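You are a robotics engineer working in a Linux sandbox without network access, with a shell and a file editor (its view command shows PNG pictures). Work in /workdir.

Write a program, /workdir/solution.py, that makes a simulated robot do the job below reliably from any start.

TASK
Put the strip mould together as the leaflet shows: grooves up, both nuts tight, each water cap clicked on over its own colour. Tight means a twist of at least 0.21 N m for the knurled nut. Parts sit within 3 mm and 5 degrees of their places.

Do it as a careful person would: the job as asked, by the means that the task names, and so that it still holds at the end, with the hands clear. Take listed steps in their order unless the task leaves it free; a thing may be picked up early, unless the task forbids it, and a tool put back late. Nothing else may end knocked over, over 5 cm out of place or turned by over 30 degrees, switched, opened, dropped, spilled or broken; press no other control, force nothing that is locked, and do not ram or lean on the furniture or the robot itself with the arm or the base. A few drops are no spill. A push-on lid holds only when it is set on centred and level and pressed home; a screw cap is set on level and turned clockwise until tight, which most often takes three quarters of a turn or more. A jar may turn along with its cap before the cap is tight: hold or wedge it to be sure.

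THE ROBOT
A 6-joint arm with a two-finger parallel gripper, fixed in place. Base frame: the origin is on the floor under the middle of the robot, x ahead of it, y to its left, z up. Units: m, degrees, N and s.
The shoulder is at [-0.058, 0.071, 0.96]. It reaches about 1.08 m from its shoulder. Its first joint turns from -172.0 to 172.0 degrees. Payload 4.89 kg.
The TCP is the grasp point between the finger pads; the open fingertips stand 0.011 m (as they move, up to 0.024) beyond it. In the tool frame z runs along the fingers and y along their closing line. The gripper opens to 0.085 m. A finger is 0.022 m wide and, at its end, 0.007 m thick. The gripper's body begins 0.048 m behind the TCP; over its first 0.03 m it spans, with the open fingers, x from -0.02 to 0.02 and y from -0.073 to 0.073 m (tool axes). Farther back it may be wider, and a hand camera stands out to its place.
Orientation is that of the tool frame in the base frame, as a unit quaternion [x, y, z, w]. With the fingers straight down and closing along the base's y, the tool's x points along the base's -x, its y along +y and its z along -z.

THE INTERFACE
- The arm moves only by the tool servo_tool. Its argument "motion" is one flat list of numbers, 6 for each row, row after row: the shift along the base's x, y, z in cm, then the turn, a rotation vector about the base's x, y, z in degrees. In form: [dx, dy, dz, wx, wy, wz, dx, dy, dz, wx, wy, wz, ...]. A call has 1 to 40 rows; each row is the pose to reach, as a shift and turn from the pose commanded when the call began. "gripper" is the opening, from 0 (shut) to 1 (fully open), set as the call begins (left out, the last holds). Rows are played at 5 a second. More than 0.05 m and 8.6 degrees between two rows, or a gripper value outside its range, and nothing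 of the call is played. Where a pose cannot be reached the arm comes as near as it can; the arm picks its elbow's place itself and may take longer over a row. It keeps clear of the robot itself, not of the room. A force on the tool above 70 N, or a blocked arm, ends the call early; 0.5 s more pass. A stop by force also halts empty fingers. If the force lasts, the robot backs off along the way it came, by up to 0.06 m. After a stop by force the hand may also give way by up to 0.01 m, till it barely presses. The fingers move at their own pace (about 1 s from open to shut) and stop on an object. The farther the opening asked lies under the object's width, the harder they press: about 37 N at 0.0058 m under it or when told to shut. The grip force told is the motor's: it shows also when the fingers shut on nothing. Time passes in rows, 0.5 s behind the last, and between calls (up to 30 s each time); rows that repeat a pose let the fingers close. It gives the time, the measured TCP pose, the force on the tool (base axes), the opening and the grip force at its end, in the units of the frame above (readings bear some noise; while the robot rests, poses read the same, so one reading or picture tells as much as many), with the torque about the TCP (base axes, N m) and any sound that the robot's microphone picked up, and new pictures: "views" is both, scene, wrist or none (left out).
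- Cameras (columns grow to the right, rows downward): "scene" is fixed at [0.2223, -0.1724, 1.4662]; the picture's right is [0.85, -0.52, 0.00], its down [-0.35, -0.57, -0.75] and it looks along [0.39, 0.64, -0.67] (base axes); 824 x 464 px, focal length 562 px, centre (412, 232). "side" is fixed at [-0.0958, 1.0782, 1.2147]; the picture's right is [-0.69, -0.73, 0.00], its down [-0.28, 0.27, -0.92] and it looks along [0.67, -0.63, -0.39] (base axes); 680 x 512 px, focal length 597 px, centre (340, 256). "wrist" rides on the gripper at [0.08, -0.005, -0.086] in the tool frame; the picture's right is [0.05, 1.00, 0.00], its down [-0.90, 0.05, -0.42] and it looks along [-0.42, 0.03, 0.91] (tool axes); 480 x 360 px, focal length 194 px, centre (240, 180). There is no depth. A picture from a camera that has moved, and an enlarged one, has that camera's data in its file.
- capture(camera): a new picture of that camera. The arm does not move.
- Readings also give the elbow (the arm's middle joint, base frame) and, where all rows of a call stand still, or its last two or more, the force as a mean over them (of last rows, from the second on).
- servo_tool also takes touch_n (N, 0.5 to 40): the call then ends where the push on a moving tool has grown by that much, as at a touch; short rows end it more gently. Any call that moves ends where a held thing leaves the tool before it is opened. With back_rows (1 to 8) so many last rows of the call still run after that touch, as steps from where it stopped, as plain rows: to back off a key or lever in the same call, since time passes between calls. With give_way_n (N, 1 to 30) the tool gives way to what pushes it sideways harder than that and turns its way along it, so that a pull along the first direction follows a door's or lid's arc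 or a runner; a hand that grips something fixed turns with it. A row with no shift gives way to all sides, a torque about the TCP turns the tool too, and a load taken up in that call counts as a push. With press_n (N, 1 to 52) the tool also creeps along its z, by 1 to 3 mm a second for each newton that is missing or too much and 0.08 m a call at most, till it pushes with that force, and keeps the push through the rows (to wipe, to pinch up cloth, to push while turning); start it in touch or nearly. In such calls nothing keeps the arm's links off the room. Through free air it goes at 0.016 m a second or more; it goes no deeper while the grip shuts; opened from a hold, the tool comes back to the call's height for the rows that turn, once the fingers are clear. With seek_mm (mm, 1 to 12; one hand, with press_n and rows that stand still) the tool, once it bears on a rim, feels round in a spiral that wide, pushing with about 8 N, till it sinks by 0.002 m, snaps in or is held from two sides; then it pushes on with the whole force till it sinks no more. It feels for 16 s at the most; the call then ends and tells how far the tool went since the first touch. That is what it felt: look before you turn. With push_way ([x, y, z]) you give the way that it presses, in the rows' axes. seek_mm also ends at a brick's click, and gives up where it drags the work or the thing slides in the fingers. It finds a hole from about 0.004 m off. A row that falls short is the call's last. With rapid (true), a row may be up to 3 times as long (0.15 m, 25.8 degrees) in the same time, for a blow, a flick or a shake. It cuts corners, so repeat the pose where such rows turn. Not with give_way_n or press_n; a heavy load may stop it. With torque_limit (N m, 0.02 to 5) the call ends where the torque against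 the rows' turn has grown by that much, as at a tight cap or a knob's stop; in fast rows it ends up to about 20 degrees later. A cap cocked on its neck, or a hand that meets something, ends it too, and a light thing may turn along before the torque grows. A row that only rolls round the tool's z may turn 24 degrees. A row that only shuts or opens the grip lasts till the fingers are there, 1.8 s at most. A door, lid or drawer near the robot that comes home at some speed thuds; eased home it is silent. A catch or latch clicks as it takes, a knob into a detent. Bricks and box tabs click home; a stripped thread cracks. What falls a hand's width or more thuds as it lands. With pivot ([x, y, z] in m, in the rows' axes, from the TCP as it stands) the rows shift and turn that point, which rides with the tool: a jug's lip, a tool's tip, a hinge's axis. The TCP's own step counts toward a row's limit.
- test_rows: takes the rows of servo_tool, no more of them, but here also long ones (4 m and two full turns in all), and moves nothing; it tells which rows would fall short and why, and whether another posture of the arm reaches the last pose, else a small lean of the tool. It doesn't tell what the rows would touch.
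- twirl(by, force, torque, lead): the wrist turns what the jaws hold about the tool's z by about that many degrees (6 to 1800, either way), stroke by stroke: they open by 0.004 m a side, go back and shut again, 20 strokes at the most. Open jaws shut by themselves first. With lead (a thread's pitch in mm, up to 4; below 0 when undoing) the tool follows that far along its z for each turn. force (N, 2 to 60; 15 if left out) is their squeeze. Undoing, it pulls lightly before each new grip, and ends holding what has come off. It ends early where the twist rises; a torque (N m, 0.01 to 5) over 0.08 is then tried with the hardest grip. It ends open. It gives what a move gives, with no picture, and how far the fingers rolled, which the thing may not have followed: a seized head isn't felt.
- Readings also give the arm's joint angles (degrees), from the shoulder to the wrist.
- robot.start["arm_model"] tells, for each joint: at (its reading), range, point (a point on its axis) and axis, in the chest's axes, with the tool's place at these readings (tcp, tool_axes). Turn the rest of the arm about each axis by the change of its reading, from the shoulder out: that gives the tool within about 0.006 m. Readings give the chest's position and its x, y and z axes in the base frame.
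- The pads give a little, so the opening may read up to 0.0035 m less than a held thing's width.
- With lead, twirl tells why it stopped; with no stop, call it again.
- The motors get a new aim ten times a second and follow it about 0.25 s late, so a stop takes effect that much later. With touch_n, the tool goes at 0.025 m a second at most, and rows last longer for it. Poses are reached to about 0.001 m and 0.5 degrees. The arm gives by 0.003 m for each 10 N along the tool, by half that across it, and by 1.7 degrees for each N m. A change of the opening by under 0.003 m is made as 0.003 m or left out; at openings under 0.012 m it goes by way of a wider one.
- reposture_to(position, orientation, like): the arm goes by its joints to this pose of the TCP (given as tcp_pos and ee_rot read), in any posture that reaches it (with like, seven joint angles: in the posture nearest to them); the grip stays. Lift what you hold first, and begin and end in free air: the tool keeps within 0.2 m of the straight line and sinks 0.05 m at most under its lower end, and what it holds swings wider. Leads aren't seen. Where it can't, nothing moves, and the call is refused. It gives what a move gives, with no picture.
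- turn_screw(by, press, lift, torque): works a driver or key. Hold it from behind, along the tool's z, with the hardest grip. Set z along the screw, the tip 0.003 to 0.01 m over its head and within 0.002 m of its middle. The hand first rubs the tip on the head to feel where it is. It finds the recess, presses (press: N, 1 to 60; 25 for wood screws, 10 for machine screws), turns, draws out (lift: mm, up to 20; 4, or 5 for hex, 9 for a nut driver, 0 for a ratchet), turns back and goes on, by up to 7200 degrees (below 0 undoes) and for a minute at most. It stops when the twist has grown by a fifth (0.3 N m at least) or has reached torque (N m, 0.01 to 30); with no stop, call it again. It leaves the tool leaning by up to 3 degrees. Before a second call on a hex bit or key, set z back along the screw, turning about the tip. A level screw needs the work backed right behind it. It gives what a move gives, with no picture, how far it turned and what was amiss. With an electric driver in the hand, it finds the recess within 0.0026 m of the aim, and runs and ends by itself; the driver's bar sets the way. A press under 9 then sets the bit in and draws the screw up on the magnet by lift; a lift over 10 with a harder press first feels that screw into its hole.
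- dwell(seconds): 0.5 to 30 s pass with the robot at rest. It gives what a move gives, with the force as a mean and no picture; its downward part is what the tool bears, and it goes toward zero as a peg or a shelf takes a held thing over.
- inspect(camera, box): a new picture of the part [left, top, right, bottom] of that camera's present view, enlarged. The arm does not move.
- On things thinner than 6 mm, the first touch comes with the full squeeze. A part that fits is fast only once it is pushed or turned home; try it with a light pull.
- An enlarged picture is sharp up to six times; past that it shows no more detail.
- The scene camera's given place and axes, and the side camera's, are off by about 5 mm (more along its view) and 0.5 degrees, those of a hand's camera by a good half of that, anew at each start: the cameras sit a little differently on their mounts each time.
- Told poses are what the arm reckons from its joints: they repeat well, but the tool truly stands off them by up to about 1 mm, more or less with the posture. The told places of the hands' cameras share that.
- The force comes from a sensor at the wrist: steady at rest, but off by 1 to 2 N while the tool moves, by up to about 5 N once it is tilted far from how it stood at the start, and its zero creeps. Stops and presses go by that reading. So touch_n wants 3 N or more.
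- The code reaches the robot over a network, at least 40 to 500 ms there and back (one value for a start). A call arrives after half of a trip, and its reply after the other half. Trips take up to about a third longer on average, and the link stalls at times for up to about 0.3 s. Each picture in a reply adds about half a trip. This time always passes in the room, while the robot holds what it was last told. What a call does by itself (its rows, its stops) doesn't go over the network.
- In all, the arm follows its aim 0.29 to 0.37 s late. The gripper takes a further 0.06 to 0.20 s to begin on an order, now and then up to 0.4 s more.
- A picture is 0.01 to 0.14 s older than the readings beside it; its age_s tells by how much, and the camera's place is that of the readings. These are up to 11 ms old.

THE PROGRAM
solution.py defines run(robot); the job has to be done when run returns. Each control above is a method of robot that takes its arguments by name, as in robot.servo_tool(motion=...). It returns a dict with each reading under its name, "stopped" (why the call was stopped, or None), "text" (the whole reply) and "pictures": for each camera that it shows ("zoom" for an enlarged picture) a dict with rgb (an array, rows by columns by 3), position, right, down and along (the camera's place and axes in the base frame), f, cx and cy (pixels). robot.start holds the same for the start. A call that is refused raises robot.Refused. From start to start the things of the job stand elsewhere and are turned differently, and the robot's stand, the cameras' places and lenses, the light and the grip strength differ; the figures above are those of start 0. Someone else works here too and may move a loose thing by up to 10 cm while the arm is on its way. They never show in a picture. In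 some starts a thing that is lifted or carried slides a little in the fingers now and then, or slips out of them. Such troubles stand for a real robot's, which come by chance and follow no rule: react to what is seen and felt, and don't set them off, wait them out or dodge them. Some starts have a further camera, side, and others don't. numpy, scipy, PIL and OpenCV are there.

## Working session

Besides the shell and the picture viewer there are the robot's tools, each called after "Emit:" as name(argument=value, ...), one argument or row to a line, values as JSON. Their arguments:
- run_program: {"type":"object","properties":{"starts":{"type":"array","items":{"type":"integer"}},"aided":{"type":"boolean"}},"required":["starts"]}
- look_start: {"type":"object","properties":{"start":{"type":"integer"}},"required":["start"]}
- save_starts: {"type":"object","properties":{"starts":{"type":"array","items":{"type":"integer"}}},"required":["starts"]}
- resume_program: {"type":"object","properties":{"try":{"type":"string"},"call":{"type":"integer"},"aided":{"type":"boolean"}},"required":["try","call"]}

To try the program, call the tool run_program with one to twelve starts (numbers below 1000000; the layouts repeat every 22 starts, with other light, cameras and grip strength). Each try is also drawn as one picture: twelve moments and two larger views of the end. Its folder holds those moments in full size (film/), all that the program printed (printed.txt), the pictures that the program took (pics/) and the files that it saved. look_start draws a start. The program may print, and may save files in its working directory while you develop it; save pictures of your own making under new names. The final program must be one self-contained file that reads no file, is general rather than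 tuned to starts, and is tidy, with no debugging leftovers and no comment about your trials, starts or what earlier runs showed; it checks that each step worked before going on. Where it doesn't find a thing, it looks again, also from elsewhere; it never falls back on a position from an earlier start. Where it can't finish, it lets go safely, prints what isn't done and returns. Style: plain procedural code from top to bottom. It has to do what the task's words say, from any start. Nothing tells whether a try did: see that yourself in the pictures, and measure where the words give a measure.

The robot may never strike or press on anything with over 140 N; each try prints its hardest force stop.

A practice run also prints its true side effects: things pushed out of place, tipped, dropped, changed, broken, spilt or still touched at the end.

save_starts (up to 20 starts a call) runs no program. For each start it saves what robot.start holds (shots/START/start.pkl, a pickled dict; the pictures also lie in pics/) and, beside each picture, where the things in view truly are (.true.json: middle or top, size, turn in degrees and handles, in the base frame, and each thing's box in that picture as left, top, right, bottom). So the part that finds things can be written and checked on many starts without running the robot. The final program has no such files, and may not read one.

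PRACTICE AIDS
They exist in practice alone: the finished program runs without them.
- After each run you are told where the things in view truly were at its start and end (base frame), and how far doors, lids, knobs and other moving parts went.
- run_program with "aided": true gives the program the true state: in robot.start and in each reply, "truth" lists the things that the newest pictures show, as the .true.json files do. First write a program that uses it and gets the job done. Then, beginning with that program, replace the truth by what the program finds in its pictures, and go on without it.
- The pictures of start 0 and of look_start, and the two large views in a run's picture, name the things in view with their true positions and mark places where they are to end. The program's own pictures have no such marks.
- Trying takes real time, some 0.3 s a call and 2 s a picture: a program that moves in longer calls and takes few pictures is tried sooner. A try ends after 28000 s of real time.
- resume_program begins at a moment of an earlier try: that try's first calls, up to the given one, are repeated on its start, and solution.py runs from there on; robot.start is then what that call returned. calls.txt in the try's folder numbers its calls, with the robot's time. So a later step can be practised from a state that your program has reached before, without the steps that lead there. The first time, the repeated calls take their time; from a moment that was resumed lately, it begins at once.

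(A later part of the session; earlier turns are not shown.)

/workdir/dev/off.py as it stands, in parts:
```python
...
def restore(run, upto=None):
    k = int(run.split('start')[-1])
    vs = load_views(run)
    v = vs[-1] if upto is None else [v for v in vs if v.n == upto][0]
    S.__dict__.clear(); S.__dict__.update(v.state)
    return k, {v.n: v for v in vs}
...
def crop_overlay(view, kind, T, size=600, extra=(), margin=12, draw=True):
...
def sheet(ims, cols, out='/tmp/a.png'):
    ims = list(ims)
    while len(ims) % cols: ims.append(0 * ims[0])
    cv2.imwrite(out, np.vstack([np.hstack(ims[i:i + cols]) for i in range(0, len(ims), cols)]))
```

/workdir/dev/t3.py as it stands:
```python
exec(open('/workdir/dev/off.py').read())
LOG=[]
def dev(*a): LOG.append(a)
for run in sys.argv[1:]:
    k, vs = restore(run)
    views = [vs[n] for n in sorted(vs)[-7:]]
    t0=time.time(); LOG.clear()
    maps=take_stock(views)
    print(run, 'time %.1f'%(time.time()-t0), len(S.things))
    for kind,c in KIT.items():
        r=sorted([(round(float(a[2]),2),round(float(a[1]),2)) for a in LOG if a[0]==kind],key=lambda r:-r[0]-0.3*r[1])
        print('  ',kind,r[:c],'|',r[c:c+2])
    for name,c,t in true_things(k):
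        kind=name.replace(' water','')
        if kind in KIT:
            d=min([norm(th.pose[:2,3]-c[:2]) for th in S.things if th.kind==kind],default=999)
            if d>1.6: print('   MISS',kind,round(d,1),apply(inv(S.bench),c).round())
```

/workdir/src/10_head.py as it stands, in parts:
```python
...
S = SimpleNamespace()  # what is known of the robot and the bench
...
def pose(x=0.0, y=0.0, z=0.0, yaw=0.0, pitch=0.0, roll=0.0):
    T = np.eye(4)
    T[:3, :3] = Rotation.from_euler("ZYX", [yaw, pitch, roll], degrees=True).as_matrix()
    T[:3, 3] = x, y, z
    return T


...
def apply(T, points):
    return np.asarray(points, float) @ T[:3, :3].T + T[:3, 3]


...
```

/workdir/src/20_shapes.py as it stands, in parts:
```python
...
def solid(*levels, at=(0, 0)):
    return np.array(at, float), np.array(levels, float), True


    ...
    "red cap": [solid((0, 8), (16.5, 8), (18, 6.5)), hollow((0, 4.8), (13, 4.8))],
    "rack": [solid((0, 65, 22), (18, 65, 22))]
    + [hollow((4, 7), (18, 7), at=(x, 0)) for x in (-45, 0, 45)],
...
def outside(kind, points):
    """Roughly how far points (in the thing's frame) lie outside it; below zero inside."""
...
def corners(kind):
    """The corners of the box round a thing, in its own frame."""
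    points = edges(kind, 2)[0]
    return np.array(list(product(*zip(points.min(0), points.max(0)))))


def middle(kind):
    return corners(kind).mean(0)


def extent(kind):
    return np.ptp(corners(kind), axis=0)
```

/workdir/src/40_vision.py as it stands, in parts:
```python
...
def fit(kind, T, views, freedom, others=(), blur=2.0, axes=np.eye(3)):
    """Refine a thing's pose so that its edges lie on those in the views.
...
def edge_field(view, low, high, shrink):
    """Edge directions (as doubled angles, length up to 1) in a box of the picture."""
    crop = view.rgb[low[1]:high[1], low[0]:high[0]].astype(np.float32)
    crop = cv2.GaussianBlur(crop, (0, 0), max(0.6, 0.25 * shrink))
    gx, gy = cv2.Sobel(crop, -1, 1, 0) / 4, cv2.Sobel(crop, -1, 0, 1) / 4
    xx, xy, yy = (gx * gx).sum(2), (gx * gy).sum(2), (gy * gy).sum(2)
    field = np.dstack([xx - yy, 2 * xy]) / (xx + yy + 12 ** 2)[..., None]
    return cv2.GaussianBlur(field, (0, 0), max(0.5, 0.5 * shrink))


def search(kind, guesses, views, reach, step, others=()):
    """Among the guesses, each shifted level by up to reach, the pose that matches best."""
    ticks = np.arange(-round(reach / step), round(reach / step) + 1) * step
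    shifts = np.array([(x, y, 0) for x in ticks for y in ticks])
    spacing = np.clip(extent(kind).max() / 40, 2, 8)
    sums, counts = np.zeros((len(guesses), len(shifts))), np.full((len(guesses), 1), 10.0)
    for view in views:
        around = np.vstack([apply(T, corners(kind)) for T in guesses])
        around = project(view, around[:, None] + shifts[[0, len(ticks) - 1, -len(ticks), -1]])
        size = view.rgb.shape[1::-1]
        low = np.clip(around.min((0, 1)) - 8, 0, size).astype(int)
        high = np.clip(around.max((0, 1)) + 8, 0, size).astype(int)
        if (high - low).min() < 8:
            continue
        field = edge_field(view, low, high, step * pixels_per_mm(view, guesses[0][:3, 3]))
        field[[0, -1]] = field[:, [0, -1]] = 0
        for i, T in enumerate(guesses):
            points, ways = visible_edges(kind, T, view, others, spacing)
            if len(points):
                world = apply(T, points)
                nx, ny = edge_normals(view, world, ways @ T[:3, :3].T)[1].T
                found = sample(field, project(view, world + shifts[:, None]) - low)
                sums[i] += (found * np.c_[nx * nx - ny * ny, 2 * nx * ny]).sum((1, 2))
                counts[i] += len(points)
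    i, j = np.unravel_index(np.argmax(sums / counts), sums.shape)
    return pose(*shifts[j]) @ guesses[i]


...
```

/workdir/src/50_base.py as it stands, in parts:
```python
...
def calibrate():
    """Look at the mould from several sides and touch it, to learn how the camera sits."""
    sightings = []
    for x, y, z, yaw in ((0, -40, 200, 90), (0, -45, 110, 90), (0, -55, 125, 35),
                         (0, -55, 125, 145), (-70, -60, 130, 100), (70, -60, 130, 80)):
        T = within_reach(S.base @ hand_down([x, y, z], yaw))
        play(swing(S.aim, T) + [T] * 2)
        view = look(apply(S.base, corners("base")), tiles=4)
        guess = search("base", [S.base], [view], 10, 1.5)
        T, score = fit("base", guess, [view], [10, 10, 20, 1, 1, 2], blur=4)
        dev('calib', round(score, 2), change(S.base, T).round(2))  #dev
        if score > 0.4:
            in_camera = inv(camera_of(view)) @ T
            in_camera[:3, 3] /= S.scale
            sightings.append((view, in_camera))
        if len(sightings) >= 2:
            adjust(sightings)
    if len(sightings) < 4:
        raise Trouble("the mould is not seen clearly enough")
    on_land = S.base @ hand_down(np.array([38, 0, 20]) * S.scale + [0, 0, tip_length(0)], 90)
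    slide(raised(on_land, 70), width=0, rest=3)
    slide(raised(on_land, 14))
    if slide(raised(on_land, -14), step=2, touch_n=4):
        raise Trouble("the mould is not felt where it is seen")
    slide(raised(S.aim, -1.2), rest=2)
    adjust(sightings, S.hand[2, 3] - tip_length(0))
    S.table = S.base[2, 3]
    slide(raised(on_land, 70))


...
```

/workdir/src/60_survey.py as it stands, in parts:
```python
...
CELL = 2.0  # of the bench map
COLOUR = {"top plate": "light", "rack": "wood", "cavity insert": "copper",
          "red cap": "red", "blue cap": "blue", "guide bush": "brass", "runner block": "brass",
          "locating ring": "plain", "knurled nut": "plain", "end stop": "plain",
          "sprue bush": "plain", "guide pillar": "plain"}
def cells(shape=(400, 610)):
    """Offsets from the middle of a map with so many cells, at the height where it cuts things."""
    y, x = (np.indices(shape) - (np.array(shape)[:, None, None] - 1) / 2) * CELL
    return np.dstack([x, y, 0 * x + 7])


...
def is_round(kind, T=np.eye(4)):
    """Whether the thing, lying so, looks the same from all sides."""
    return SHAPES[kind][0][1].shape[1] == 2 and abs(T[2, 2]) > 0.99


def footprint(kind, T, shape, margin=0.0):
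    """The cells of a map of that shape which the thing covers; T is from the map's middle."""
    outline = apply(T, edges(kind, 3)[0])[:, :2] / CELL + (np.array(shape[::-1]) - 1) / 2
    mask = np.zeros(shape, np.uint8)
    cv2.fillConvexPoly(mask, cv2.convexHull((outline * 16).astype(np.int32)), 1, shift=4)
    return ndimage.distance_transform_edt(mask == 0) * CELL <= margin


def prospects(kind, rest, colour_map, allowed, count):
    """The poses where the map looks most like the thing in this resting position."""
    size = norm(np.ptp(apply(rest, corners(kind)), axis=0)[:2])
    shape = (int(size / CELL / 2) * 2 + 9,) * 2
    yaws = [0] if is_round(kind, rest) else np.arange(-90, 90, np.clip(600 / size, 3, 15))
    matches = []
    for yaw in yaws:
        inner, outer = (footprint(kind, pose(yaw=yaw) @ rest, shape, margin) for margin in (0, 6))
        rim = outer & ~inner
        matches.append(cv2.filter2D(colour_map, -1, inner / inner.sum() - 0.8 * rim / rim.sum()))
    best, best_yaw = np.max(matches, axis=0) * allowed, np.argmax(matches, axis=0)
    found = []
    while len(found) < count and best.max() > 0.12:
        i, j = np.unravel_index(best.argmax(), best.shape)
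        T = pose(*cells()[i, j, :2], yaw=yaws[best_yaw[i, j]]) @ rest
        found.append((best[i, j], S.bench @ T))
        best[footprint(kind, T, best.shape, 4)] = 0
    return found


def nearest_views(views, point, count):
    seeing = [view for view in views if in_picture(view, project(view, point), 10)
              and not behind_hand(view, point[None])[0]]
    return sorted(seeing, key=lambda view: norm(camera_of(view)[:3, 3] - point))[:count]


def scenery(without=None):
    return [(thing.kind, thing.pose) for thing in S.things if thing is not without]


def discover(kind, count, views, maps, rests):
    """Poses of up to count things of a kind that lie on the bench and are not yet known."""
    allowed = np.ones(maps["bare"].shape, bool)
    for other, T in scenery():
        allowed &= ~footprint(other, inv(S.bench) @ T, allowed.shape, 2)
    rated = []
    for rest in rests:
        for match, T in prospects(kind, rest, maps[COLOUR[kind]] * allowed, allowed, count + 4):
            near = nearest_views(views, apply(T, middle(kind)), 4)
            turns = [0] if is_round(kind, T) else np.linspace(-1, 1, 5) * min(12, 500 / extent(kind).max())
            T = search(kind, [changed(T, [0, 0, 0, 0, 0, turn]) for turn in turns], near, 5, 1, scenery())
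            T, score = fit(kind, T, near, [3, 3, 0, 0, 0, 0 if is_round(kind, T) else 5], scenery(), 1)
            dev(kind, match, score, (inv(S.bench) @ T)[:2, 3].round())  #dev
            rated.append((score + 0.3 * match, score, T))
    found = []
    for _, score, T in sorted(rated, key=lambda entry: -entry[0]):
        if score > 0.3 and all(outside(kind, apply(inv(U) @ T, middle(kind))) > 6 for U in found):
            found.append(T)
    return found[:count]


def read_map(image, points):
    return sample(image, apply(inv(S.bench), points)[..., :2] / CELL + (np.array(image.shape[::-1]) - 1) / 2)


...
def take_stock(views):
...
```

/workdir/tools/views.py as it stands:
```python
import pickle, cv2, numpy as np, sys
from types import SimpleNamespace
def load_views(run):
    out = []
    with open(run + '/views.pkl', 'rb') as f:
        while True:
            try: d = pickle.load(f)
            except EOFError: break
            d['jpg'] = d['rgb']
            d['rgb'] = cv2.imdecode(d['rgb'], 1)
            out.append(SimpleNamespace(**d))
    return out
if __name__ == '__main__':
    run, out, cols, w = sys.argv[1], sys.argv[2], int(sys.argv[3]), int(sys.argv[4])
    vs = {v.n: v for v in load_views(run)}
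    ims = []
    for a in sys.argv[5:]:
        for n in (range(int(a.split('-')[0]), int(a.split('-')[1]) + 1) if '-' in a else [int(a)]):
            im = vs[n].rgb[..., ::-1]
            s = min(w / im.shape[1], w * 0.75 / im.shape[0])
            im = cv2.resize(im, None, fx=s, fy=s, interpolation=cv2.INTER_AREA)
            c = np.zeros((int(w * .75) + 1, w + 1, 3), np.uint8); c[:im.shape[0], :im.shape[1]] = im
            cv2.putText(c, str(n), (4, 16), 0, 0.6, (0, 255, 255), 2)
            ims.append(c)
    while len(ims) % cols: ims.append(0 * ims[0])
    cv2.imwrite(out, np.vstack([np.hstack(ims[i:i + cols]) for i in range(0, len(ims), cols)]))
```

View /tmp/a.png

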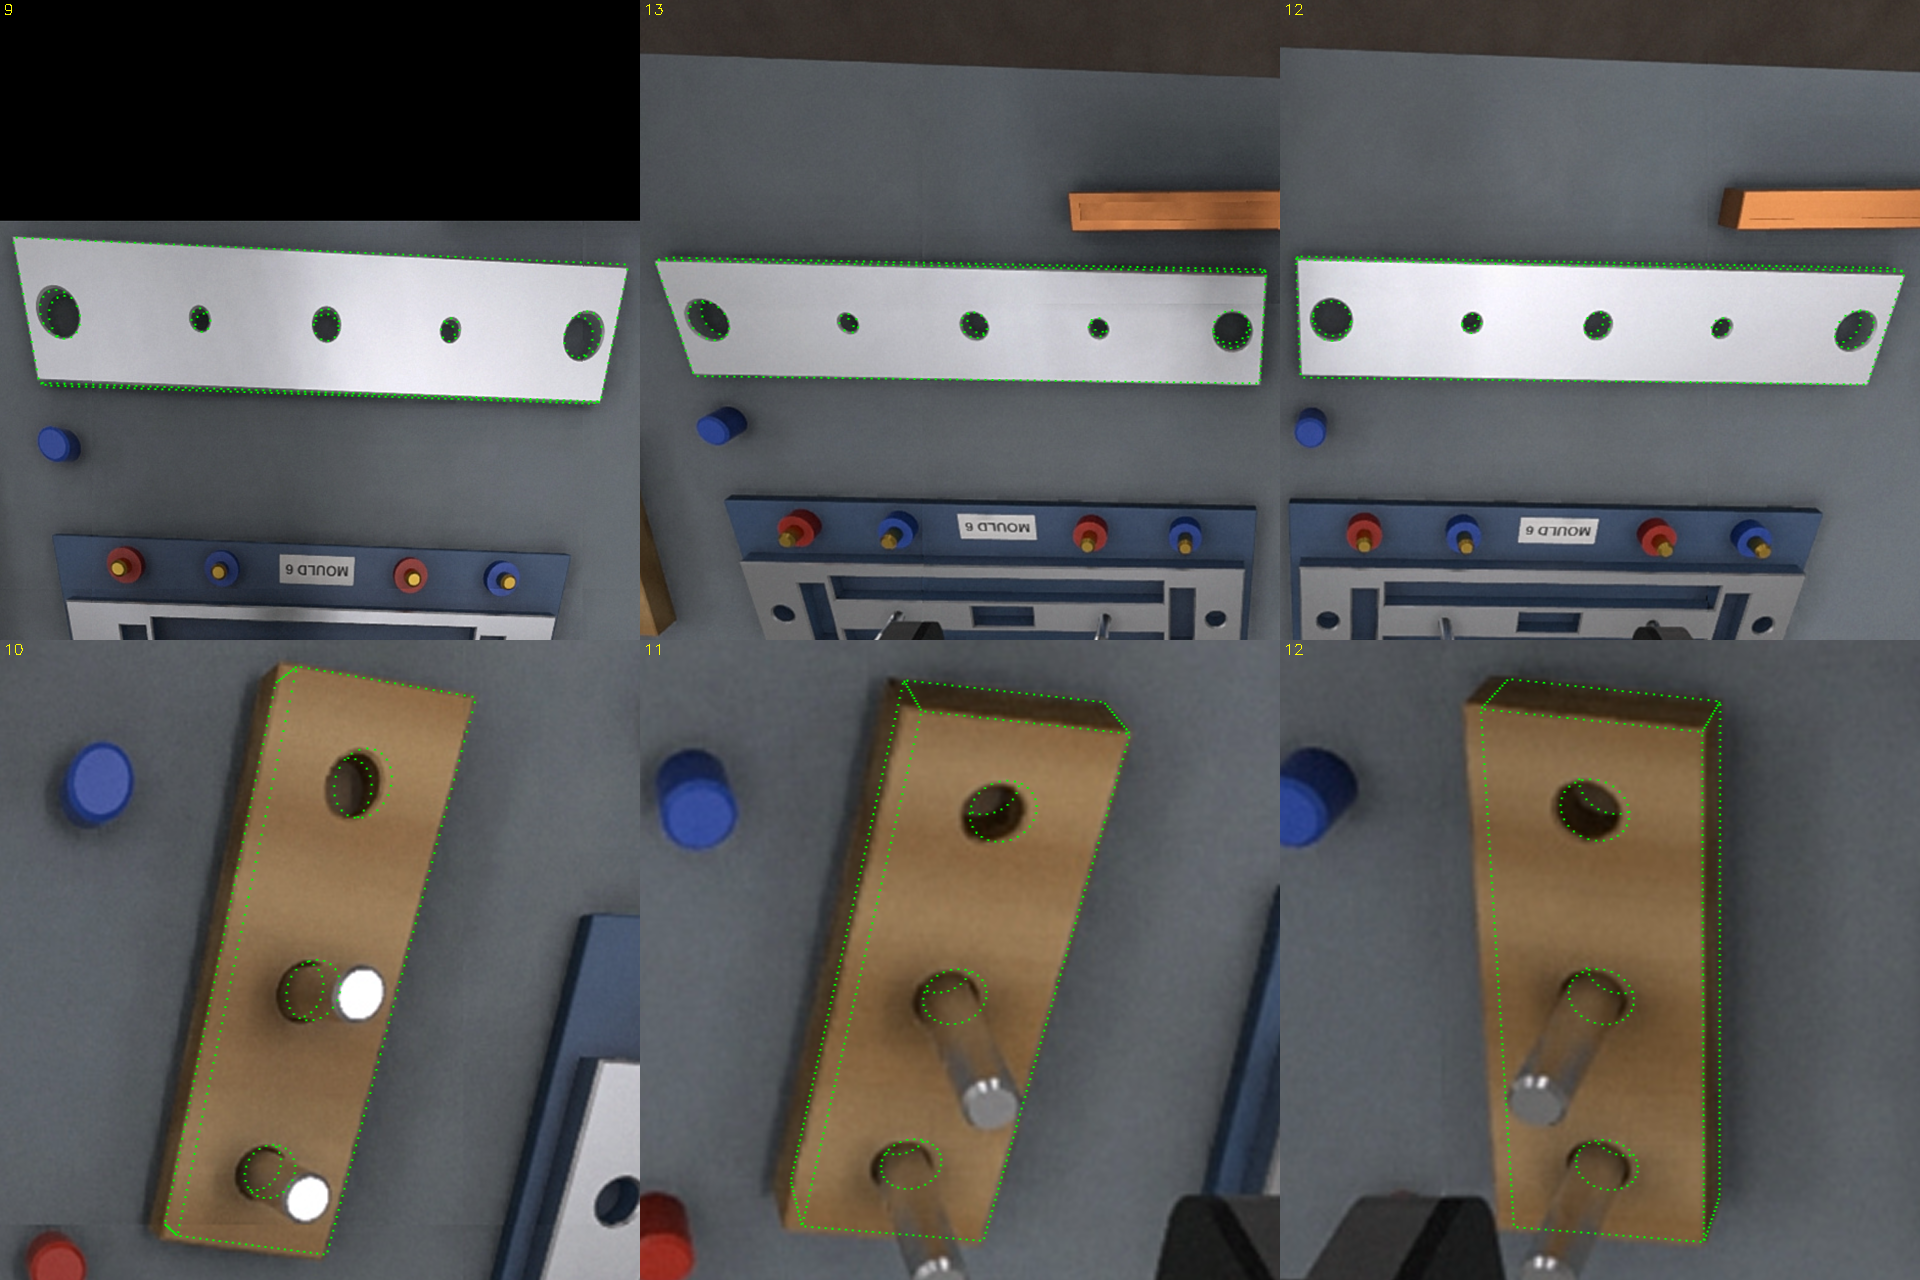

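```bash
cd /workdir && python3 - <<'EOF'
p='src/20_shapes.py'; s=open(p).read()
s=s.replace('solid((0, 65, 22), (18, 65, 22))','solid((0, 65, 24), (18, 65, 24))')
open(p,'w').write(s)
p='src/40_vision.py'; s=open(p).read()
s=s.replace('''the pose that matches best."""''','''the one that matches best, and how well."""''')
s=s.replace('''    return pose(*shifts[j]) @ guesses[i]
''','''    return pose(*shifts[j]) @ guesses[i], (sums / counts)[i, j]
''')
open(p,'w').write(s)
p='src/50_base.py'; s=open(p).read()
s=s.replace('search("base", [S.base], [view], 10, 1.5)','search("base", [S.base], [view], 10, 1.5)[0]')
open(p,'w').write(s)
p='src/60_survey.py'; s=open(p).read()
a=s.index('def prospects'); b=s.index('def nearest_views')
s=s[:a]+'''def prospects(kind, rest, colour_map, allowed):
    """The poses where the map looks most like the thing in this resting position."""
    size = norm(np.ptp(apply(rest, corners(kind)), axis=0)[:2])
    shape = (int(size / CELL / 2) * 2 + 13,) * 2
    yaws = [0] if is_round(kind, rest) else np.arange(-90, 90, np.clip(600 / size, 3, 15))
    matches = []
    for yaw in yaws:
        inner, near, outer = (footprint(kind, pose(yaw=yaw) @ rest, shape, margin) for margin in (0, 3, 9))
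        rim = outer & ~near
        matches.append(cv2.filter2D(colour_map ** 2, -1, inner / inner.sum() - 1.3 * rim / rim.sum()))
    best, best_yaw = np.max(matches, axis=0) * allowed, np.argmax(matches, axis=0)
    found = []
    while len(found) < 24 and best.max() > 0.15:
        i, j = np.unravel_index(best.argmax(), best.shape)
        T = pose(*cells()[i, j, :2], yaw=yaws[best_yaw[i, j]]) @ rest
        found.append((best[i, j], S.bench @ T))
        best[footprint(kind, T, best.shape, 8)] = 0
    return found


'''+s[b:]
a=s.index('def discover'); b=s.index('def read_map')
s=s[:a]+'''def turned(kind, T, swing_of_ends, count):
    """Guesses at a pose, turned a little either way."""
    most = 0 if is_round(kind, T) else min(20, np.degrees(2 * swing_of_ends / extent(kind).max()))
    pivot = pose(*apply(T, middle(kind)))
    return [pivot @ pose(yaw=turn) @ inv(pivot) @ T for turn in np.unique(np.linspace(-most, most, count))]


def discover(kind, count, views, maps, rests):
    """Poses of up to count things of a kind that lie on the bench and are not yet known."""
    allowed = np.ones(maps["bare"].shape, bool)
    for other, T in scenery():
        allowed &= ~footprint(other, inv(S.bench) @ T, allowed.shape, 3)
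    rough, rated, found = [], [], []
    for rest in rests:
        for match, T in prospects(kind, rest, maps[COLOUR[kind]] * allowed, allowed):
            near = nearest_views(views, apply(T, middle(kind)), 4)
            T, score = search(kind, turned(kind, T, 3, 3), near[:3], 4.5, 1.5)
            rough.append((score + 0.1 * match, match, T, near))
    for r, match, T, near in sorted(rough, key=lambda entry: -entry[0])[:count + 3]:
        T = search(kind, turned(kind, T, 4, 9), near, 3, 1)[0]
        T, score = fit(kind, T, near, [3, 3, 0, 0, 0, 0 if is_round(kind, T) else 5], scenery(), 1)
        dev(kind, match, score, (inv(S.bench) @ T)[:2, 3].round(), r)  #dev
        rated.append((score + 0.3 * match, score, T))
    for _, score, T in sorted(rated, key=lambda entry: -entry[0]):
        if score > 0.33 and all(outside(kind, apply(inv(U) @ T, middle(kind))) > 6 for U in found):
            found.append(T)
    return found[:count]


'''+s[b:]
open(p,'w').write(s)
EOF
sed -i 's/(round(float(a\[2\]),2),round(float(a\[1\]),2))/(round(float(a[2]),2),round(float(a[1]),2),round(float(a[4]),2))/' dev/t3.py
(python3 dev/t3.py runs/009_start{8,3,6} > /tmp/o1 &  python3 dev/t3.py runs/009_start{12,15,17} >/tmp/o2; wait); cat /tmp/o1 /tmp/o2
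```

```text
runs/009_start8 time 13.8 18
   top plate [(0.5, 0.87, 0.79)] | [(0.18, 0.34, 0.23), (0.18, 0.33, 0.26)]
   cavity insert [(0.77, 0.67, 0.76), (0.66, 0.81, 0.65)] | [(0.4, 0.24, 0.35), (0.36, 0.24, 0.31)]
   rack [(0.58, 0.78, 0.62)] | [(0.24, 0.21, 0.22), (0.21, 0.23, 0.16)]
   red cap [(0.65, 0.82, 0.79), (0.67, 0.67, 0.82)] | []
   blue cap [(0.68, 0.79, 0.76), (0.66, 0.76, 0.74)] | []
   guide bush [(0.63, 0.65, 0.78), (0.57, 0.68, 0.75)] | [(0.16, 0.47, 0.24), (0.19, 0.25, 0.2)]
   runner block [(0.6, 0.75, 0.61)] | [(0.28, 0.16, 0.24)]
   locating ring [(0.76, 0.76, 0.72)] | [(0.21, 0.82, 0.38), (0.16, 0.81, 0.33)]
   knurled nut [(0.63, 0.73, 0.62), (0.66, 0.55, 0.7)] | [(0.29, 0.63, 0.34), (0.24, 0.47, 0.35)]
   sprue bush [(0.49, 0.65, 0.38)] | [(0.18, 0.6, 0.21), (0.17, 0.6, 0.21)]
   end stop [(0.71, 0.59, 0.54), (0.28, 0.66, 0.33)] | [(0.21, 0.7, 0.32), (0.22, 0.66, 0.32)]
   MISS end stop 407.6 [-251.  151.   11.]
runs/009_start3 time 13.6 17
   top plate [(0.33, 0.87, 0.71)] | [(0.14, 0.34, 0.27), (0.16, 0.27, 0.13)]
   cavity insert [(0.5, 0.9, 0.6), (0.52, 0.83, 0.63)] | [(0.31, 0.35, 0.3), (0.28, 0.34, 0.27)]
   rack [(0.54, 0.85, 0.59)] | [(0.24, 0.26, 0.21), (0.23, 0.21, 0.17)]
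   red cap [(0.7, 0.8, 0.76), (0.64, 0.74, 0.72)] | []
   blue cap [(0.72, 0.78, 0.74), (0.68, 0.81, 0.68)] | []
   guide bush [(0.66, 0.72, 0.69), (0.58, 0.64, 0.7)] | [(0.22, 0.46, 0.26), (0.24, 0.29, 0.17)]
   runner block [(0.59, 0.78, 0.56)] | [(0.27, 0.15, 0.13)]
   locating ring [(0.64, 0.56, 0.55)] | [(0.18, 0.71, 0.24), (0.19, 0.54, 0.24)]
   knurled nut [(0.63, 0.69, 0.47), (0.22, 0.69, 0.29)] | [(0.21, 0.62, 0.21), (0.24, 0.5, 0.25)]
   sprue bush [(0.61, 0.49, 0.41)] | [(0.2, 0.62, 0.2), (0.22, 0.43, 0.21)]
   end stop [(0.7, 0.48, 0.31), (0.25, 0.77, 0.29)] | [(0.22, 0.64, 0.29), (0.21, 0.55, 0.31)]
   MISS end stop 138.7 [-322.  -91.   11.]
   MISS knurled nut 71.1 [ 371. -199.    8.]
runs/009_start6 time 13.6 17
   top plate [(0.46, 0.88, 0.68)] | [(0.19, 0.34, 0.25), (0.19, 0.33, 0.22)]
   cavity insert [(0.64, 0.7, 0.65), (0.59, 0.79, 0.57)] | [(0.34, 0.31, 0.26), (0.33, 0.32, 0.27)]
   rack [(0.5, 0.83, 0.59)] | [(0.25, 0.23, 0.18), (0.25, 0.21, 0.14)]
   red cap [(0.75, 0.66, 0.76), (0.68, 0.56, 0.74)] | []
   blue cap [(0.7, 0.83, 0.65), (0.68, 0.82, 0.72)] | []
   guide bush [(0.68, 0.74, 0.68), (0.64, 0.75, 0.67)] | [(0.22, 0.54, 0.2), (0.24, 0.3, 0.17)]
   runner block [(0.67, 0.87, 0.53)] | []
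   locating ring [(0.66, 0.75, 0.67)] | [(0.24, 0.87, 0.31), (0.2, 0.62, 0.24)]
   knurled nut [(0.72, 0.57, 0.6), (0.64, 0.49, 0.45)] | [(0.3, 0.61, 0.2), (0.23, 0.56, 0.18)]
   sprue bush [(0.48, 0.55, 0.4)] | [(0.26, 0.62, 0.19), (0.23, 0.61, 0.19)]
   end stop [(0.25, 0.64, 0.28), (0.27, 0.57, 0.29)] | [(0.25, 0.62, 0.29), (0.28, 0.51, 0.3)]
   MISS end stop 999 [ 382. -168.   11.]
   MISS end stop 999 [-273.   51.   11.]
runs/009_start12 time 13.6 18
   top plate [(0.49, 0.88, 0.82)] | [(0.17, 0.35, 0.25), (0.16, 0.34, 0.29)]
   cavity insert [(0.66, 0.73, 0.65), (0.62, 0.76, 0.7)] | [(0.33, 0.32, 0.27), (0.34, 0.28, 0.28)]
   rack [(0.52, 0.85, 0.63)] | [(0.29, 0.23, 0.14), (0.24, 0.22, 0.17)]
   red cap [(0.64, 0.82, 0.78), (0.58, 0.85, 0.75)] | []
   blue cap [(0.66, 0.84, 0.71), (0.6, 0.85, 0.76)] | [(0.25, 0.76, 0.3), (0.29, 0.24, 0.28)]
   guide bush [(0.58, 0.86, 0.73), (0.62, 0.7, 0.75)] | [(0.22, 0.6, 0.29), (0.26, 0.32, 0.16)]
   runner block [(0.67, 0.83, 0.61)] | []
   locating ring [(0.64, 0.62, 0.57)] | [(0.19, 0.79, 0.27), (0.18, 0.74, 0.26)]
   knurled nut [(0.56, 0.66, 0.55), (0.54, 0.54, 0.48)] | [(0.26, 0.62, 0.3), (0.21, 0.63, 0.25)]
   sprue bush [(0.42, 0.54, 0.47)] | [(0.24, 0.52, 0.27), (0.24, 0.49, 0.26)]
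   end stop [(0.61, 0.57, 0.55), (0.25, 0.54, 0.34)] | [(0.23, 0.6, 0.35), (0.24, 0.56, 0.35)]
   MISS end stop 53.7 [-389.  -48.   11.]
runs/009_start15 time 14.2 17
   top plate [(0.38, 0.86, 0.73)] | [(0.16, 0.34, 0.25), (0.18, 0.18, 0.18)]
   cavity insert [(0.69, 0.72, 0.65), (0.63, 0.69, 0.64)] | [(0.37, 0.28, 0.28), (0.34, 0.29, 0.28)]
   rack [(0.51, 0.82, 0.6)] | [(0.24, 0.22, 0.14), (0.2, 0.23, 0.12)]
   red cap [(0.68, 0.83, 0.74), (0.68, 0.77, 0.75)] | []
   blue cap [(0.7, 0.77, 0.77), (0.65, 0.79, 0.73)] | [(0.31, 0.69, 0.3), (0.26, 0.65, 0.31)]
   guide bush [(0.66, 0.7, 0.76), (0.51, 0.71, 0.66)] | [(0.17, 0.58, 0.19)]
   runner block [(0.55, 0.79, 0.64)] | []
   locating ring [(0.66, 0.56, 0.59)] | [(0.23, 0.88, 0.29), (0.17, 0.8, 0.3)]
   knurled nut [(0.61, 0.73, 0.6), (0.62, 0.59, 0.53)] | [(0.26, 0.63, 0.3), (0.19, 0.61, 0.21)]
   sprue bush [(0.45, 0.61, 0.37)] | [(0.23, 0.45, 0.17), (0.17, 0.64, 0.18)]
   end stop [(0.27, 0.72, 0.29), (0.26, 0.66, 0.29)] | [(0.21, 0.7, 0.27), (0.21, 0.67, 0.28)]
   MISS end stop 999 [-117. -213.   10.]
   MISS end stop 999 [-257.  168.   10.]
runs/009_start17 time 13.5 19
   top plate [(0.42, 0.88, 0.7)] | [(0.18, 0.36, 0.13), (0.16, 0.34, 0.24)]
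   cavity insert [(0.65, 0.72, 0.54), (0.61, 0.79, 0.58)] | [(0.34, 0.3, 0.25), (0.33, 0.31, 0.27)]
   rack [(0.52, 0.84, 0.6)] | [(0.25, 0.21, 0.14), (0.22, 0.23, 0.21)]
   red cap [(0.79, 0.79, 0.79), (0.74, 0.75, 0.76)] | [(0.09, 0.21, 0.04)]
   blue cap [(0.79, 0.78, 0.7), (0.53, 0.75, 0.47)] | []
   guide bush [(0.73, 0.66, 0.75), (0.64, 0.64, 0.7)] | [(0.23, 0.54, 0.27), (0.23, 0.46, 0.2)]
   runner block [(0.72, 0.86, 0.56)] | [(0.32, 0.18, 0.21), (0.17, 0.19, 0.13)]
   locating ring [(0.73, 0.78, 0.65)] | [(0.17, 0.77, 0.25), (0.15, 0.8, 0.27)]
   knurled nut [(0.59, 0.77, 0.49), (0.6, 0.73, 0.52)] | [(0.19, 0.71, 0.28), (0.2, 0.56, 0.22)]
   sprue bush [(0.54, 0.58, 0.7)] | [(0.22, 0.56, 0.23), (0.21, 0.52, 0.2)]
   end stop [(0.75, 0.51, 0.33), (0.69, 0.53, 0.57)] | [(0.28, 0.66, 0.31), (0.22, 0.72, 0.37)]
```

```bash
cd /workdir && python3 - <<'EOF'
p='src/60_survey.py'; s=open(p).read()
s=s.replace('''        matches.append(cv2.filter2D(colour_map ** 2, -1, inner / inner.sum() - 1.3 * rim / rim.sum()))
    best, best_yaw = np.max(matches, axis=0) * allowed, np.argmax(matches, axis=0)
    found = []
    while len(found) < 24 and best.max() > 0.15:''','''        matches.append(cv2.filter2D(colour_map ** 1.5, -1, inner / inner.sum() - rim / rim.sum()))
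    apart = np.zeros_like(allowed)
    for level in (0.3, 0.5, 0.7, 0.9):
        _, patches, boxes, _ = cv2.connectedComponentsWithStats((colour_map > level).astype(np.uint8))
        apart |= ((boxes[:, 2:4].max(1) < size + 100) & (boxes[:, 4] > 0.2 * inner.sum()))[patches]
    best = np.max(matches, axis=0) * allowed * ndimage.binary_dilation(apart, iterations=8)
    best_yaw, found = np.argmax(matches, axis=0), []
    while len(found) < 30 and best.max() > 0.15:''')
s=s.replace('''            T, score = search(kind, turned(kind, T, 3, 3), near[:3], 4.5, 1.5)''','''            T, score = search(kind, turned(kind, T, 9, 7), near[:3], 6, 1.5)''')
s=s.replace("min(20, np.degrees","min(30, np.degrees")
s=s.replace("turned(kind, T, 4, 9), near, 3, 1)","turned(kind, T, 3, 7), near, 2, 1)")
open(p,'w').write(s)
EOF
sed -i "s/    for kind,c in KIT.items():/    for kind,c in list(KIT.items())[7:]:/" dev/t3.py
(python3 dev/t3.py runs/009_start{8,3,6} runs/008_start1 > /tmp/o1 &  python3 dev/t3.py runs/009_start{12,15,17} runs/008_start2 >/tmp/o2; wait); cat /tmp/o1 /tmp/o2
```

```text
runs/009_start8 time 16.1 18
   locating ring [(0.76, 0.77, 0.72)] | [(0.21, 0.82, 0.38), (0.16, 0.83, 0.33)]
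   knurled nut [(0.63, 0.75, 0.62), (0.66, 0.6, 0.7)] | [(0.29, 0.67, 0.34), (0.24, 0.56, 0.36)]
   sprue bush [(0.49, 0.67, 0.38)] | [(0.22, 0.51, 0.25), (0.17, 0.67, 0.22)]
   end stop [(0.71, 0.63, 0.54), (0.24, 0.72, 0.34)] | [(0.24, 0.67, 0.34), (0.21, 0.74, 0.35)]
   MISS end stop 407.6 [-251.  151.   11.]
runs/009_start3 time 15.2 18
   locating ring [(0.64, 0.6, 0.56)] | [(0.17, 0.73, 0.24), (0.19, 0.58, 0.24)]
   knurled nut [(0.63, 0.73, 0.48), (0.22, 0.72, 0.3)] | [(0.24, 0.58, 0.26), (0.21, 0.55, 0.24)]
   sprue bush [(0.61, 0.55, 0.53)] | [(0.2, 0.69, 0.21), (0.22, 0.52, 0.22)]
   end stop [(0.7, 0.58, 0.44), (0.7, 0.53, 0.51)] | [(0.66, 0.54, 0.5), (0.23, 0.69, 0.3)]
   MISS knurled nut 71.1 [ 371. -199.    8.]
runs/009_start6 time 16.1 18
   locating ring [(0.66, 0.76, 0.67)] | [(0.24, 0.87, 0.33), (0.2, 0.68, 0.24)]
   knurled nut [(0.72, 0.63, 0.62), (0.64, 0.55, 0.45)] | [(0.31, 0.65, 0.2), (0.24, 0.59, 0.22)]
   sprue bush [(0.48, 0.58, 0.42)] | [(0.26, 0.69, 0.19), (0.23, 0.68, 0.19)]
   end stop [(0.7, 0.58, 0.51), (0.26, 0.68, 0.3)] | [(0.27, 0.63, 0.31), (0.25, 0.69, 0.3)]
   MISS end stop 690.1 [ 382. -168.   11.]
runs/008_start1 time 16.4 18
   locating ring [(0.75, 0.81, 0.73)] | [(0.2, 0.81, 0.27), (0.18, 0.87, 0.26)]
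   knurled nut [(0.57, 0.77, 0.51), (0.55, 0.8, 0.53)] | [(0.21, 0.69, 0.24), (0.2, 0.71, 0.26)]
   sprue bush [(0.5, 0.63, 0.6)] | [(0.21, 0.69, 0.25), (0.2, 0.71, 0.23)]
   end stop [(0.65, 0.67, 0.56), (0.25, 0.73, 0.31)] | [(0.26, 0.66, 0.29), (0.23, 0.73, 0.34)]
   MISS end stop 205.2 [352. 104.  10.]
runs/009_start12 time 16.1 19
   locating ring [(0.64, 0.65, 0.58)] | [(0.19, 0.81, 0.27), (0.18, 0.78, 0.26)]
   knurled nut [(0.56, 0.7, 0.56), (0.54, 0.61, 0.49)] | [(0.26, 0.66, 0.31), (0.21, 0.7, 0.25)]
   sprue bush [(0.42, 0.58, 0.47)] | [(0.24, 0.6, 0.28), (0.24, 0.57, 0.25)]
   end stop [(0.61, 0.62, 0.56), (0.61, 0.59, 0.58)] | [(0.61, 0.5, 0.43), (0.26, 0.62, 0.37)]
runs/009_start15 time 15.5 19
   locating ring [(0.66, 0.6, 0.59)] | [(0.23, 0.89, 0.29), (0.17, 0.82, 0.3)]
   knurled nut [(0.61, 0.74, 0.61), (0.62, 0.67, 0.54)] | [(0.26, 0.67, 0.31), (0.19, 0.68, 0.22)]
   sprue bush [(0.45, 0.63, 0.37)] | [(0.17, 0.7, 0.19), (0.21, 0.54, 0.2)]
   end stop [(0.76, 0.55, 0.51), (0.64, 0.58, 0.43)] | [(0.27, 0.76, 0.3), (0.26, 0.74, 0.29)]
runs/009_start17 time 15.3 19
   locating ring [(0.73, 0.78, 0.65)] | [(0.17, 0.79, 0.25), (0.15, 0.82, 0.27)]
   knurled nut [(0.6, 0.75, 0.52), (0.59, 0.78, 0.49)] | [(0.19, 0.75, 0.29), (0.2, 0.67, 0.23)]
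   sprue bush [(0.54, 0.62, 0.71)] | [(0.22, 0.63, 0.24), (0.21, 0.64, 0.21)]
   end stop [(0.75, 0.59, 0.63), (0.69, 0.59, 0.51)] | [(0.22, 0.77, 0.38), (0.24, 0.67, 0.29)]
runs/008_start2 time 15.8 17
   locating ring [(0.77, 0.71, 0.75)] | [(0.23, 0.8, 0.36), (0.22, 0.46, 0.2)]
   knurled nut [(0.63, 0.61, 0.51), (0.63, 0.44, 0.3)] | [(0.28, 0.59, 0.25), (0.23, 0.67, 0.25)]
   sprue bush [(0.51, 0.57, 0.63)] | [(0.24, 0.62, 0.2), (0.22, 0.58, 0.2)]
   end stop [(0.68, 0.63, 0.59), (0.25, 0.73, 0.27)] | [(0.24, 0.7, 0.29), (0.22, 0.75, 0.27)]
   MISS end stop 606.2 [-196. -242.   11.]
   MISS knurled nut 376.5 [ 230. -140.    7.]
```

```bash
cd /workdir && cat > /tmp/t.py <<'EOF'
exec(open('/workdir/dev/off.py').read())
def dev(*a): pass
ims=[]
KIT={}
for run,kind,p in (('009_start8','end stop',(-251,151)),('009_start3','knurled nut',(371,-199)),('009_start6','end stop',(382,-168)),('008_start1','end stop',(352,104)),('008_start2','end stop',(-196,-242)),('008_start2','knurled nut',(230,-140))):
    k, vs = restore('runs/'+run)
    views = [vs[n] for n in sorted(vs)[-7:]]
    maps=take_stock(views)
    T=S.bench@pose(*p)
    row=[crop_overlay(v,kind,T,300,margin=50,draw=False) for v in nearest_views(views,T[:3,3],4)]
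    row+=[0*row[0]]*(4-len(row))
    g=apply(T,cells((300,300))*0.25)[::-1]
    row+=[np.dstack([(read_map(maps[n],g)*255).astype(np.uint8)]*3) for n in('plain','bare')]
    ims+=row
sheet(ims,6)
EOF
python3 /tmp/t.py
```

```text
(no output)
```

View /tmp/a.png

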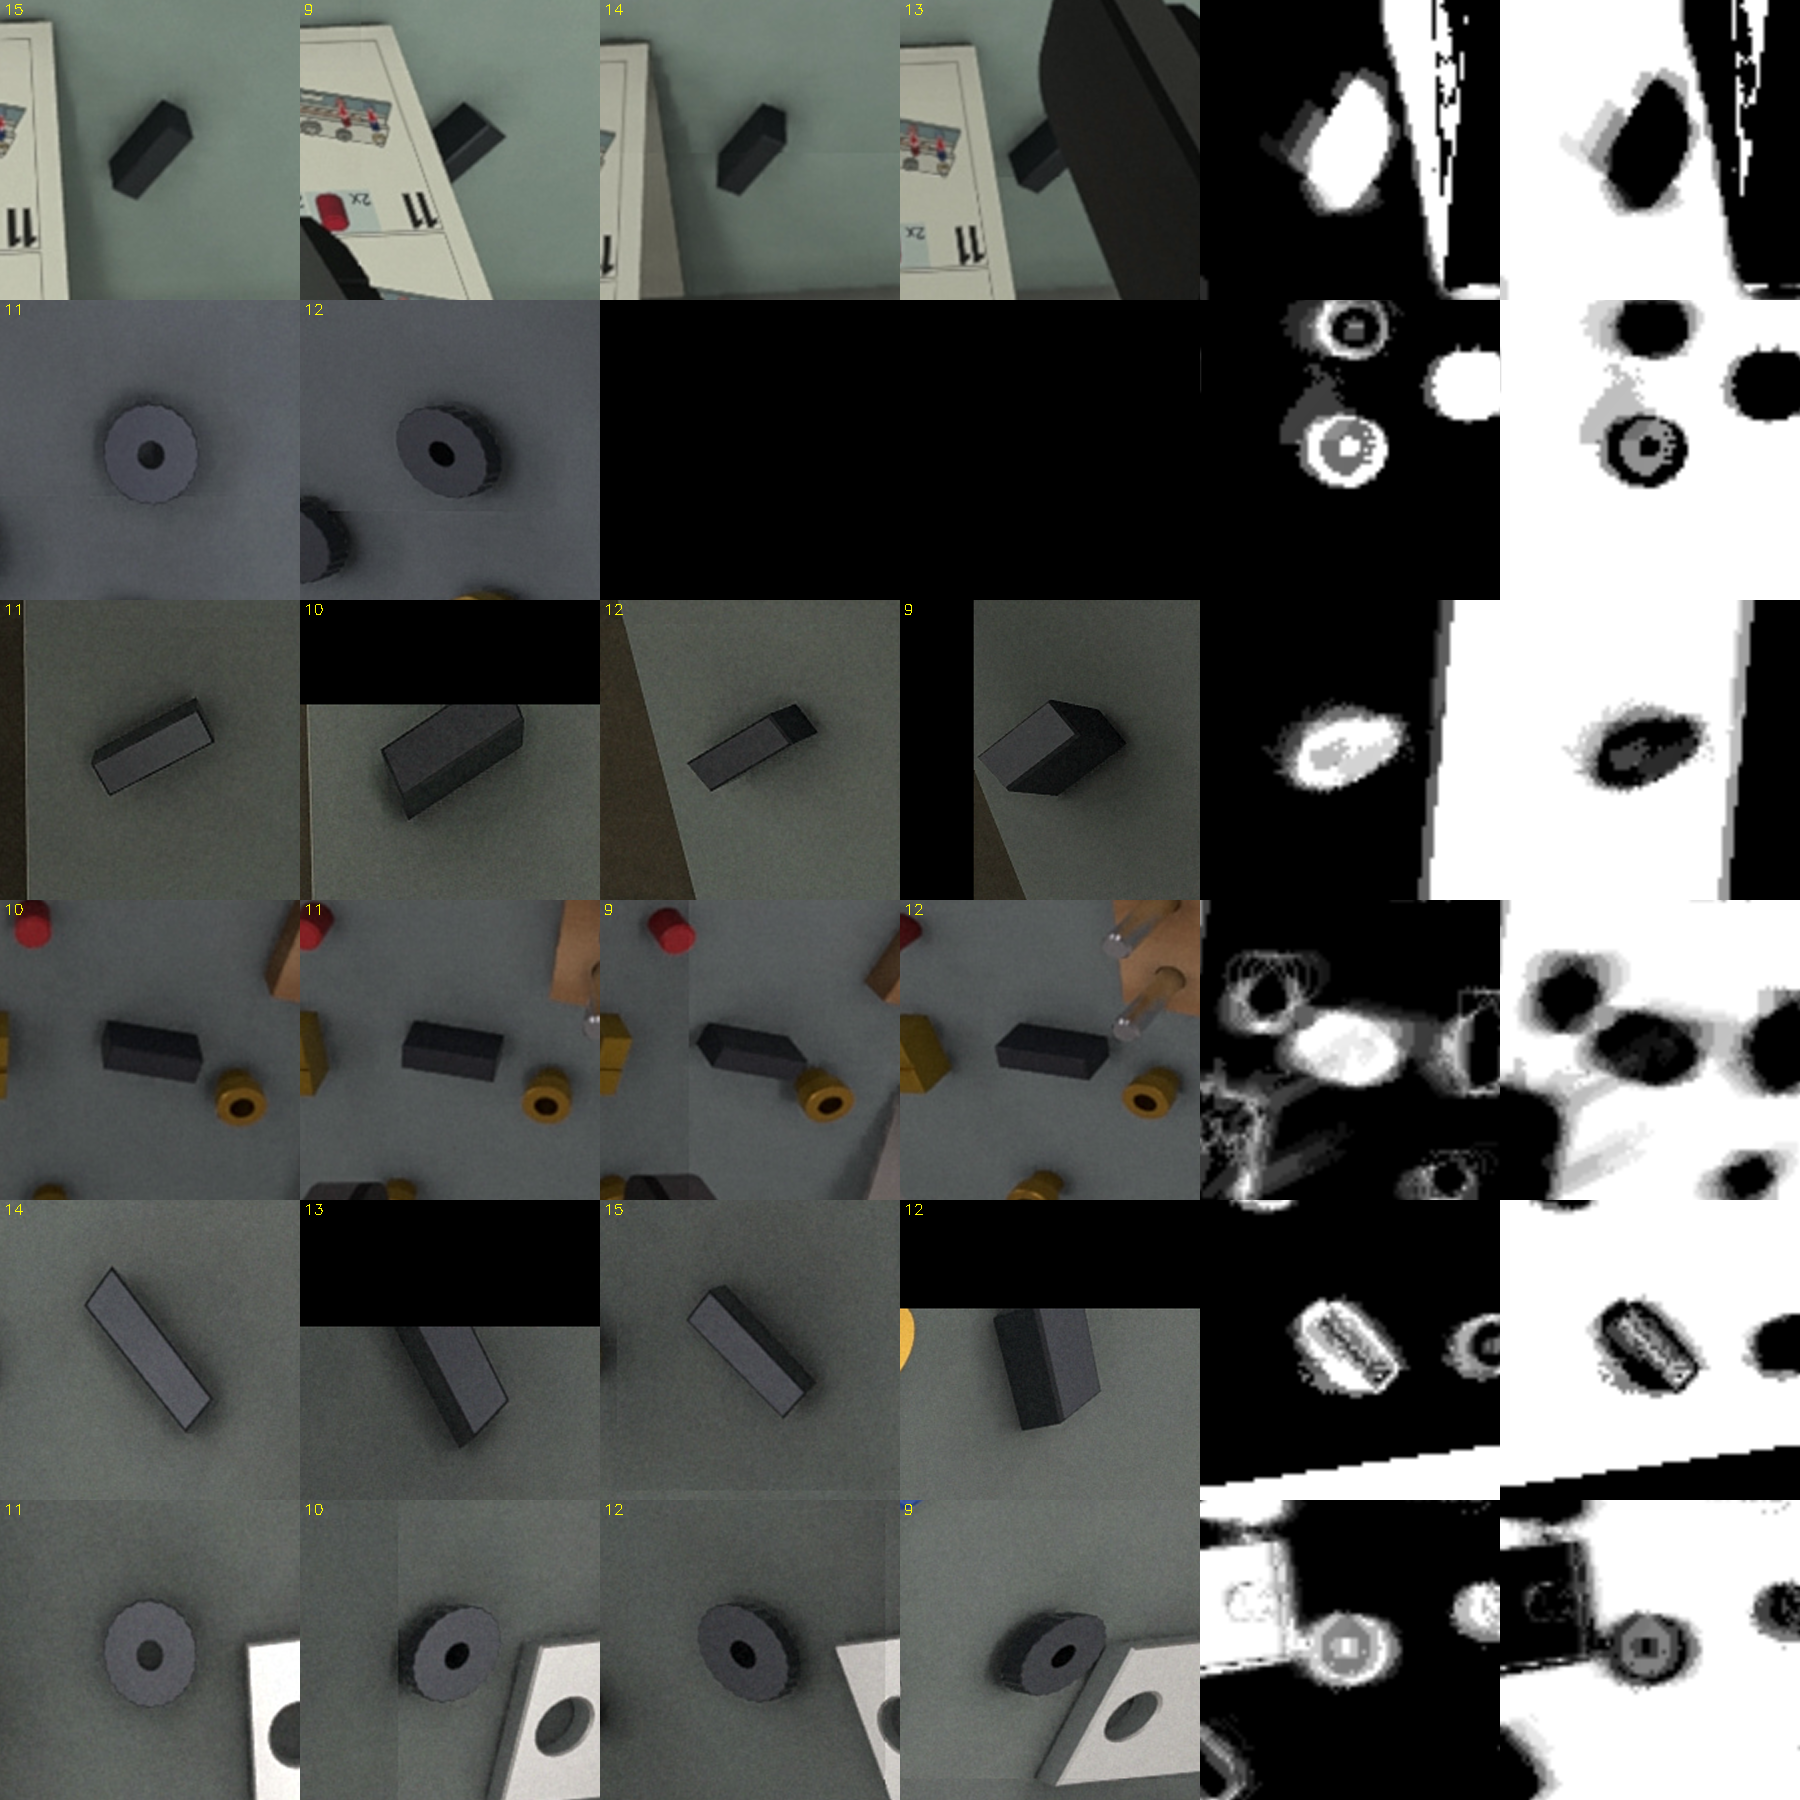

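```bash
cd /workdir && python3 - <<'EOF'
p='src/60_survey.py'; s=open(p).read()
s=s.replace("for margin in (0, 3, 9))","for margin in (1, 5, 11))").replace("* 2 + 13,) * 2","* 2 + 15,) * 2")
s=s.replace("[:count + 3]:","[:count + 6]:").replace("near[:3], 6, 1.5)","near[:3], 7.5, 1.5)")
open(p,'w').write(s)
p='src/40_vision.py'; s=open(p).read()
s=s.replace('''    crop = cv2.GaussianBlur(crop, (0, 0), max(0.6, 0.25 * shrink))
''','''    crop = 100 * np.log(cv2.GaussianBlur(crop, (0, 0), max(0.8, 0.25 * shrink)) + 20)
''').replace("(xx + yy + 12 ** 2)","(xx + yy + 6 ** 2)")
open(p,'w').write(s)
EOF
(python3 dev/t3.py runs/009_start{8,3,6} runs/008_start1 > /tmp/o1 &  python3 dev/t3.py runs/009_start{12,15,17} runs/008_start2 >/tmp/o2; wait); cat /tmp/o1 /tmp/o2 | grep -v ring
```

```text
runs/009_start8 time 18.6 18
   knurled nut [(0.63, 0.91, 0.76), (0.66, 0.77, 0.84)] | [(0.3, 0.7, 0.44), (0.24, 0.64, 0.4)]
   sprue bush [(0.49, 0.76, 0.46)] | [(0.21, 0.57, 0.3), (0.17, 0.7, 0.29)]
   end stop [(0.71, 0.8, 0.72), (0.28, 0.78, 0.41)] | [(0.25, 0.84, 0.43), (0.25, 0.81, 0.43)]
   MISS end stop 407.6 [-251.  151.   11.]
runs/009_start3 time 18.4 19
   knurled nut [(0.63, 0.86, 0.65), (0.6, 0.48, 0.63)] | [(0.22, 0.75, 0.44), (0.21, 0.72, 0.26)]
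   sprue bush [(0.61, 0.67, 0.64)] | [(0.2, 0.71, 0.29), (0.22, 0.57, 0.3)]
   end stop [(0.7, 0.64, 0.78), (0.66, 0.57, 0.76)] | [(0.25, 0.85, 0.4), (0.22, 0.85, 0.4)]
runs/009_start6 time 19.1 18
   knurled nut [(0.72, 0.79, 0.76), (0.64, 0.66, 0.61)] | [(0.28, 0.67, 0.29), (0.24, 0.65, 0.28)]
   sprue bush [(0.48, 0.69, 0.51)] | [(0.26, 0.73, 0.27), (0.23, 0.75, 0.27)]
   end stop [(0.7, 0.7, 0.67), (0.28, 0.78, 0.41)] | [(0.27, 0.75, 0.39), (0.27, 0.72, 0.4)]
   MISS end stop 690.1 [ 382. -168.   11.]
runs/008_start1 time 19.5 19
   knurled nut [(0.55, 0.93, 0.72), (0.57, 0.86, 0.68)] | [(0.22, 0.73, 0.29), (0.22, 0.7, 0.28)]
   sprue bush [(0.5, 0.73, 0.73)] | [(0.23, 0.71, 0.3), (0.21, 0.74, 0.29)]
   end stop [(0.65, 0.86, 0.74), (0.72, 0.57, 0.74)] | [(0.24, 0.79, 0.39), (0.23, 0.78, 0.38)]
runs/009_start12 time 18.3 19
   knurled nut [(0.56, 0.83, 0.72), (0.54, 0.72, 0.67)] | [(0.26, 0.69, 0.43), (0.21, 0.71, 0.39)]
   sprue bush [(0.42, 0.68, 0.56)] | [(0.24, 0.67, 0.35), (0.24, 0.65, 0.34)]
   end stop [(0.61, 0.79, 0.71), (0.61, 0.7, 0.79)] | [(0.3, 0.83, 0.42), (0.26, 0.77, 0.46)]
runs/009_start15 time 19.1 19
   knurled nut [(0.61, 0.9, 0.77), (0.62, 0.86, 0.7)] | [(0.26, 0.69, 0.41), (0.26, 0.52, 0.33)]
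   sprue bush [(0.45, 0.72, 0.44)] | [(0.17, 0.74, 0.28), (0.18, 0.7, 0.25)]
   end stop [(0.76, 0.61, 0.81), (0.76, 0.58, 0.77)] | [(0.56, 0.66, 0.74), (0.27, 0.86, 0.43)]
runs/009_start17 time 17.8 19
   knurled nut [(0.6, 0.88, 0.71), (0.59, 0.88, 0.66)] | [(0.19, 0.76, 0.44), (0.2, 0.72, 0.32)]
   sprue bush [(0.54, 0.76, 0.79)] | [(0.23, 0.74, 0.27), (0.22, 0.7, 0.3)]
   end stop [(0.75, 0.71, 0.74), (0.69, 0.8, 0.75)] | [(0.29, 0.8, 0.43), (0.24, 0.79, 0.41)]
runs/008_start2 time 19.9 19
   knurled nut [(0.63, 0.7, 0.8), (0.63, 0.41, 0.4)] | [(0.56, 0.41, 0.57), (0.22, 0.71, 0.26)]
   sprue bush [(0.51, 0.66, 0.76)] | [(0.23, 0.68, 0.25), (0.19, 0.73, 0.25)]
   end stop [(0.68, 0.78, 0.67), (0.6, 0.53, 0.44)] | [(0.24, 0.85, 0.36), (0.24, 0.81, 0.35)]
```

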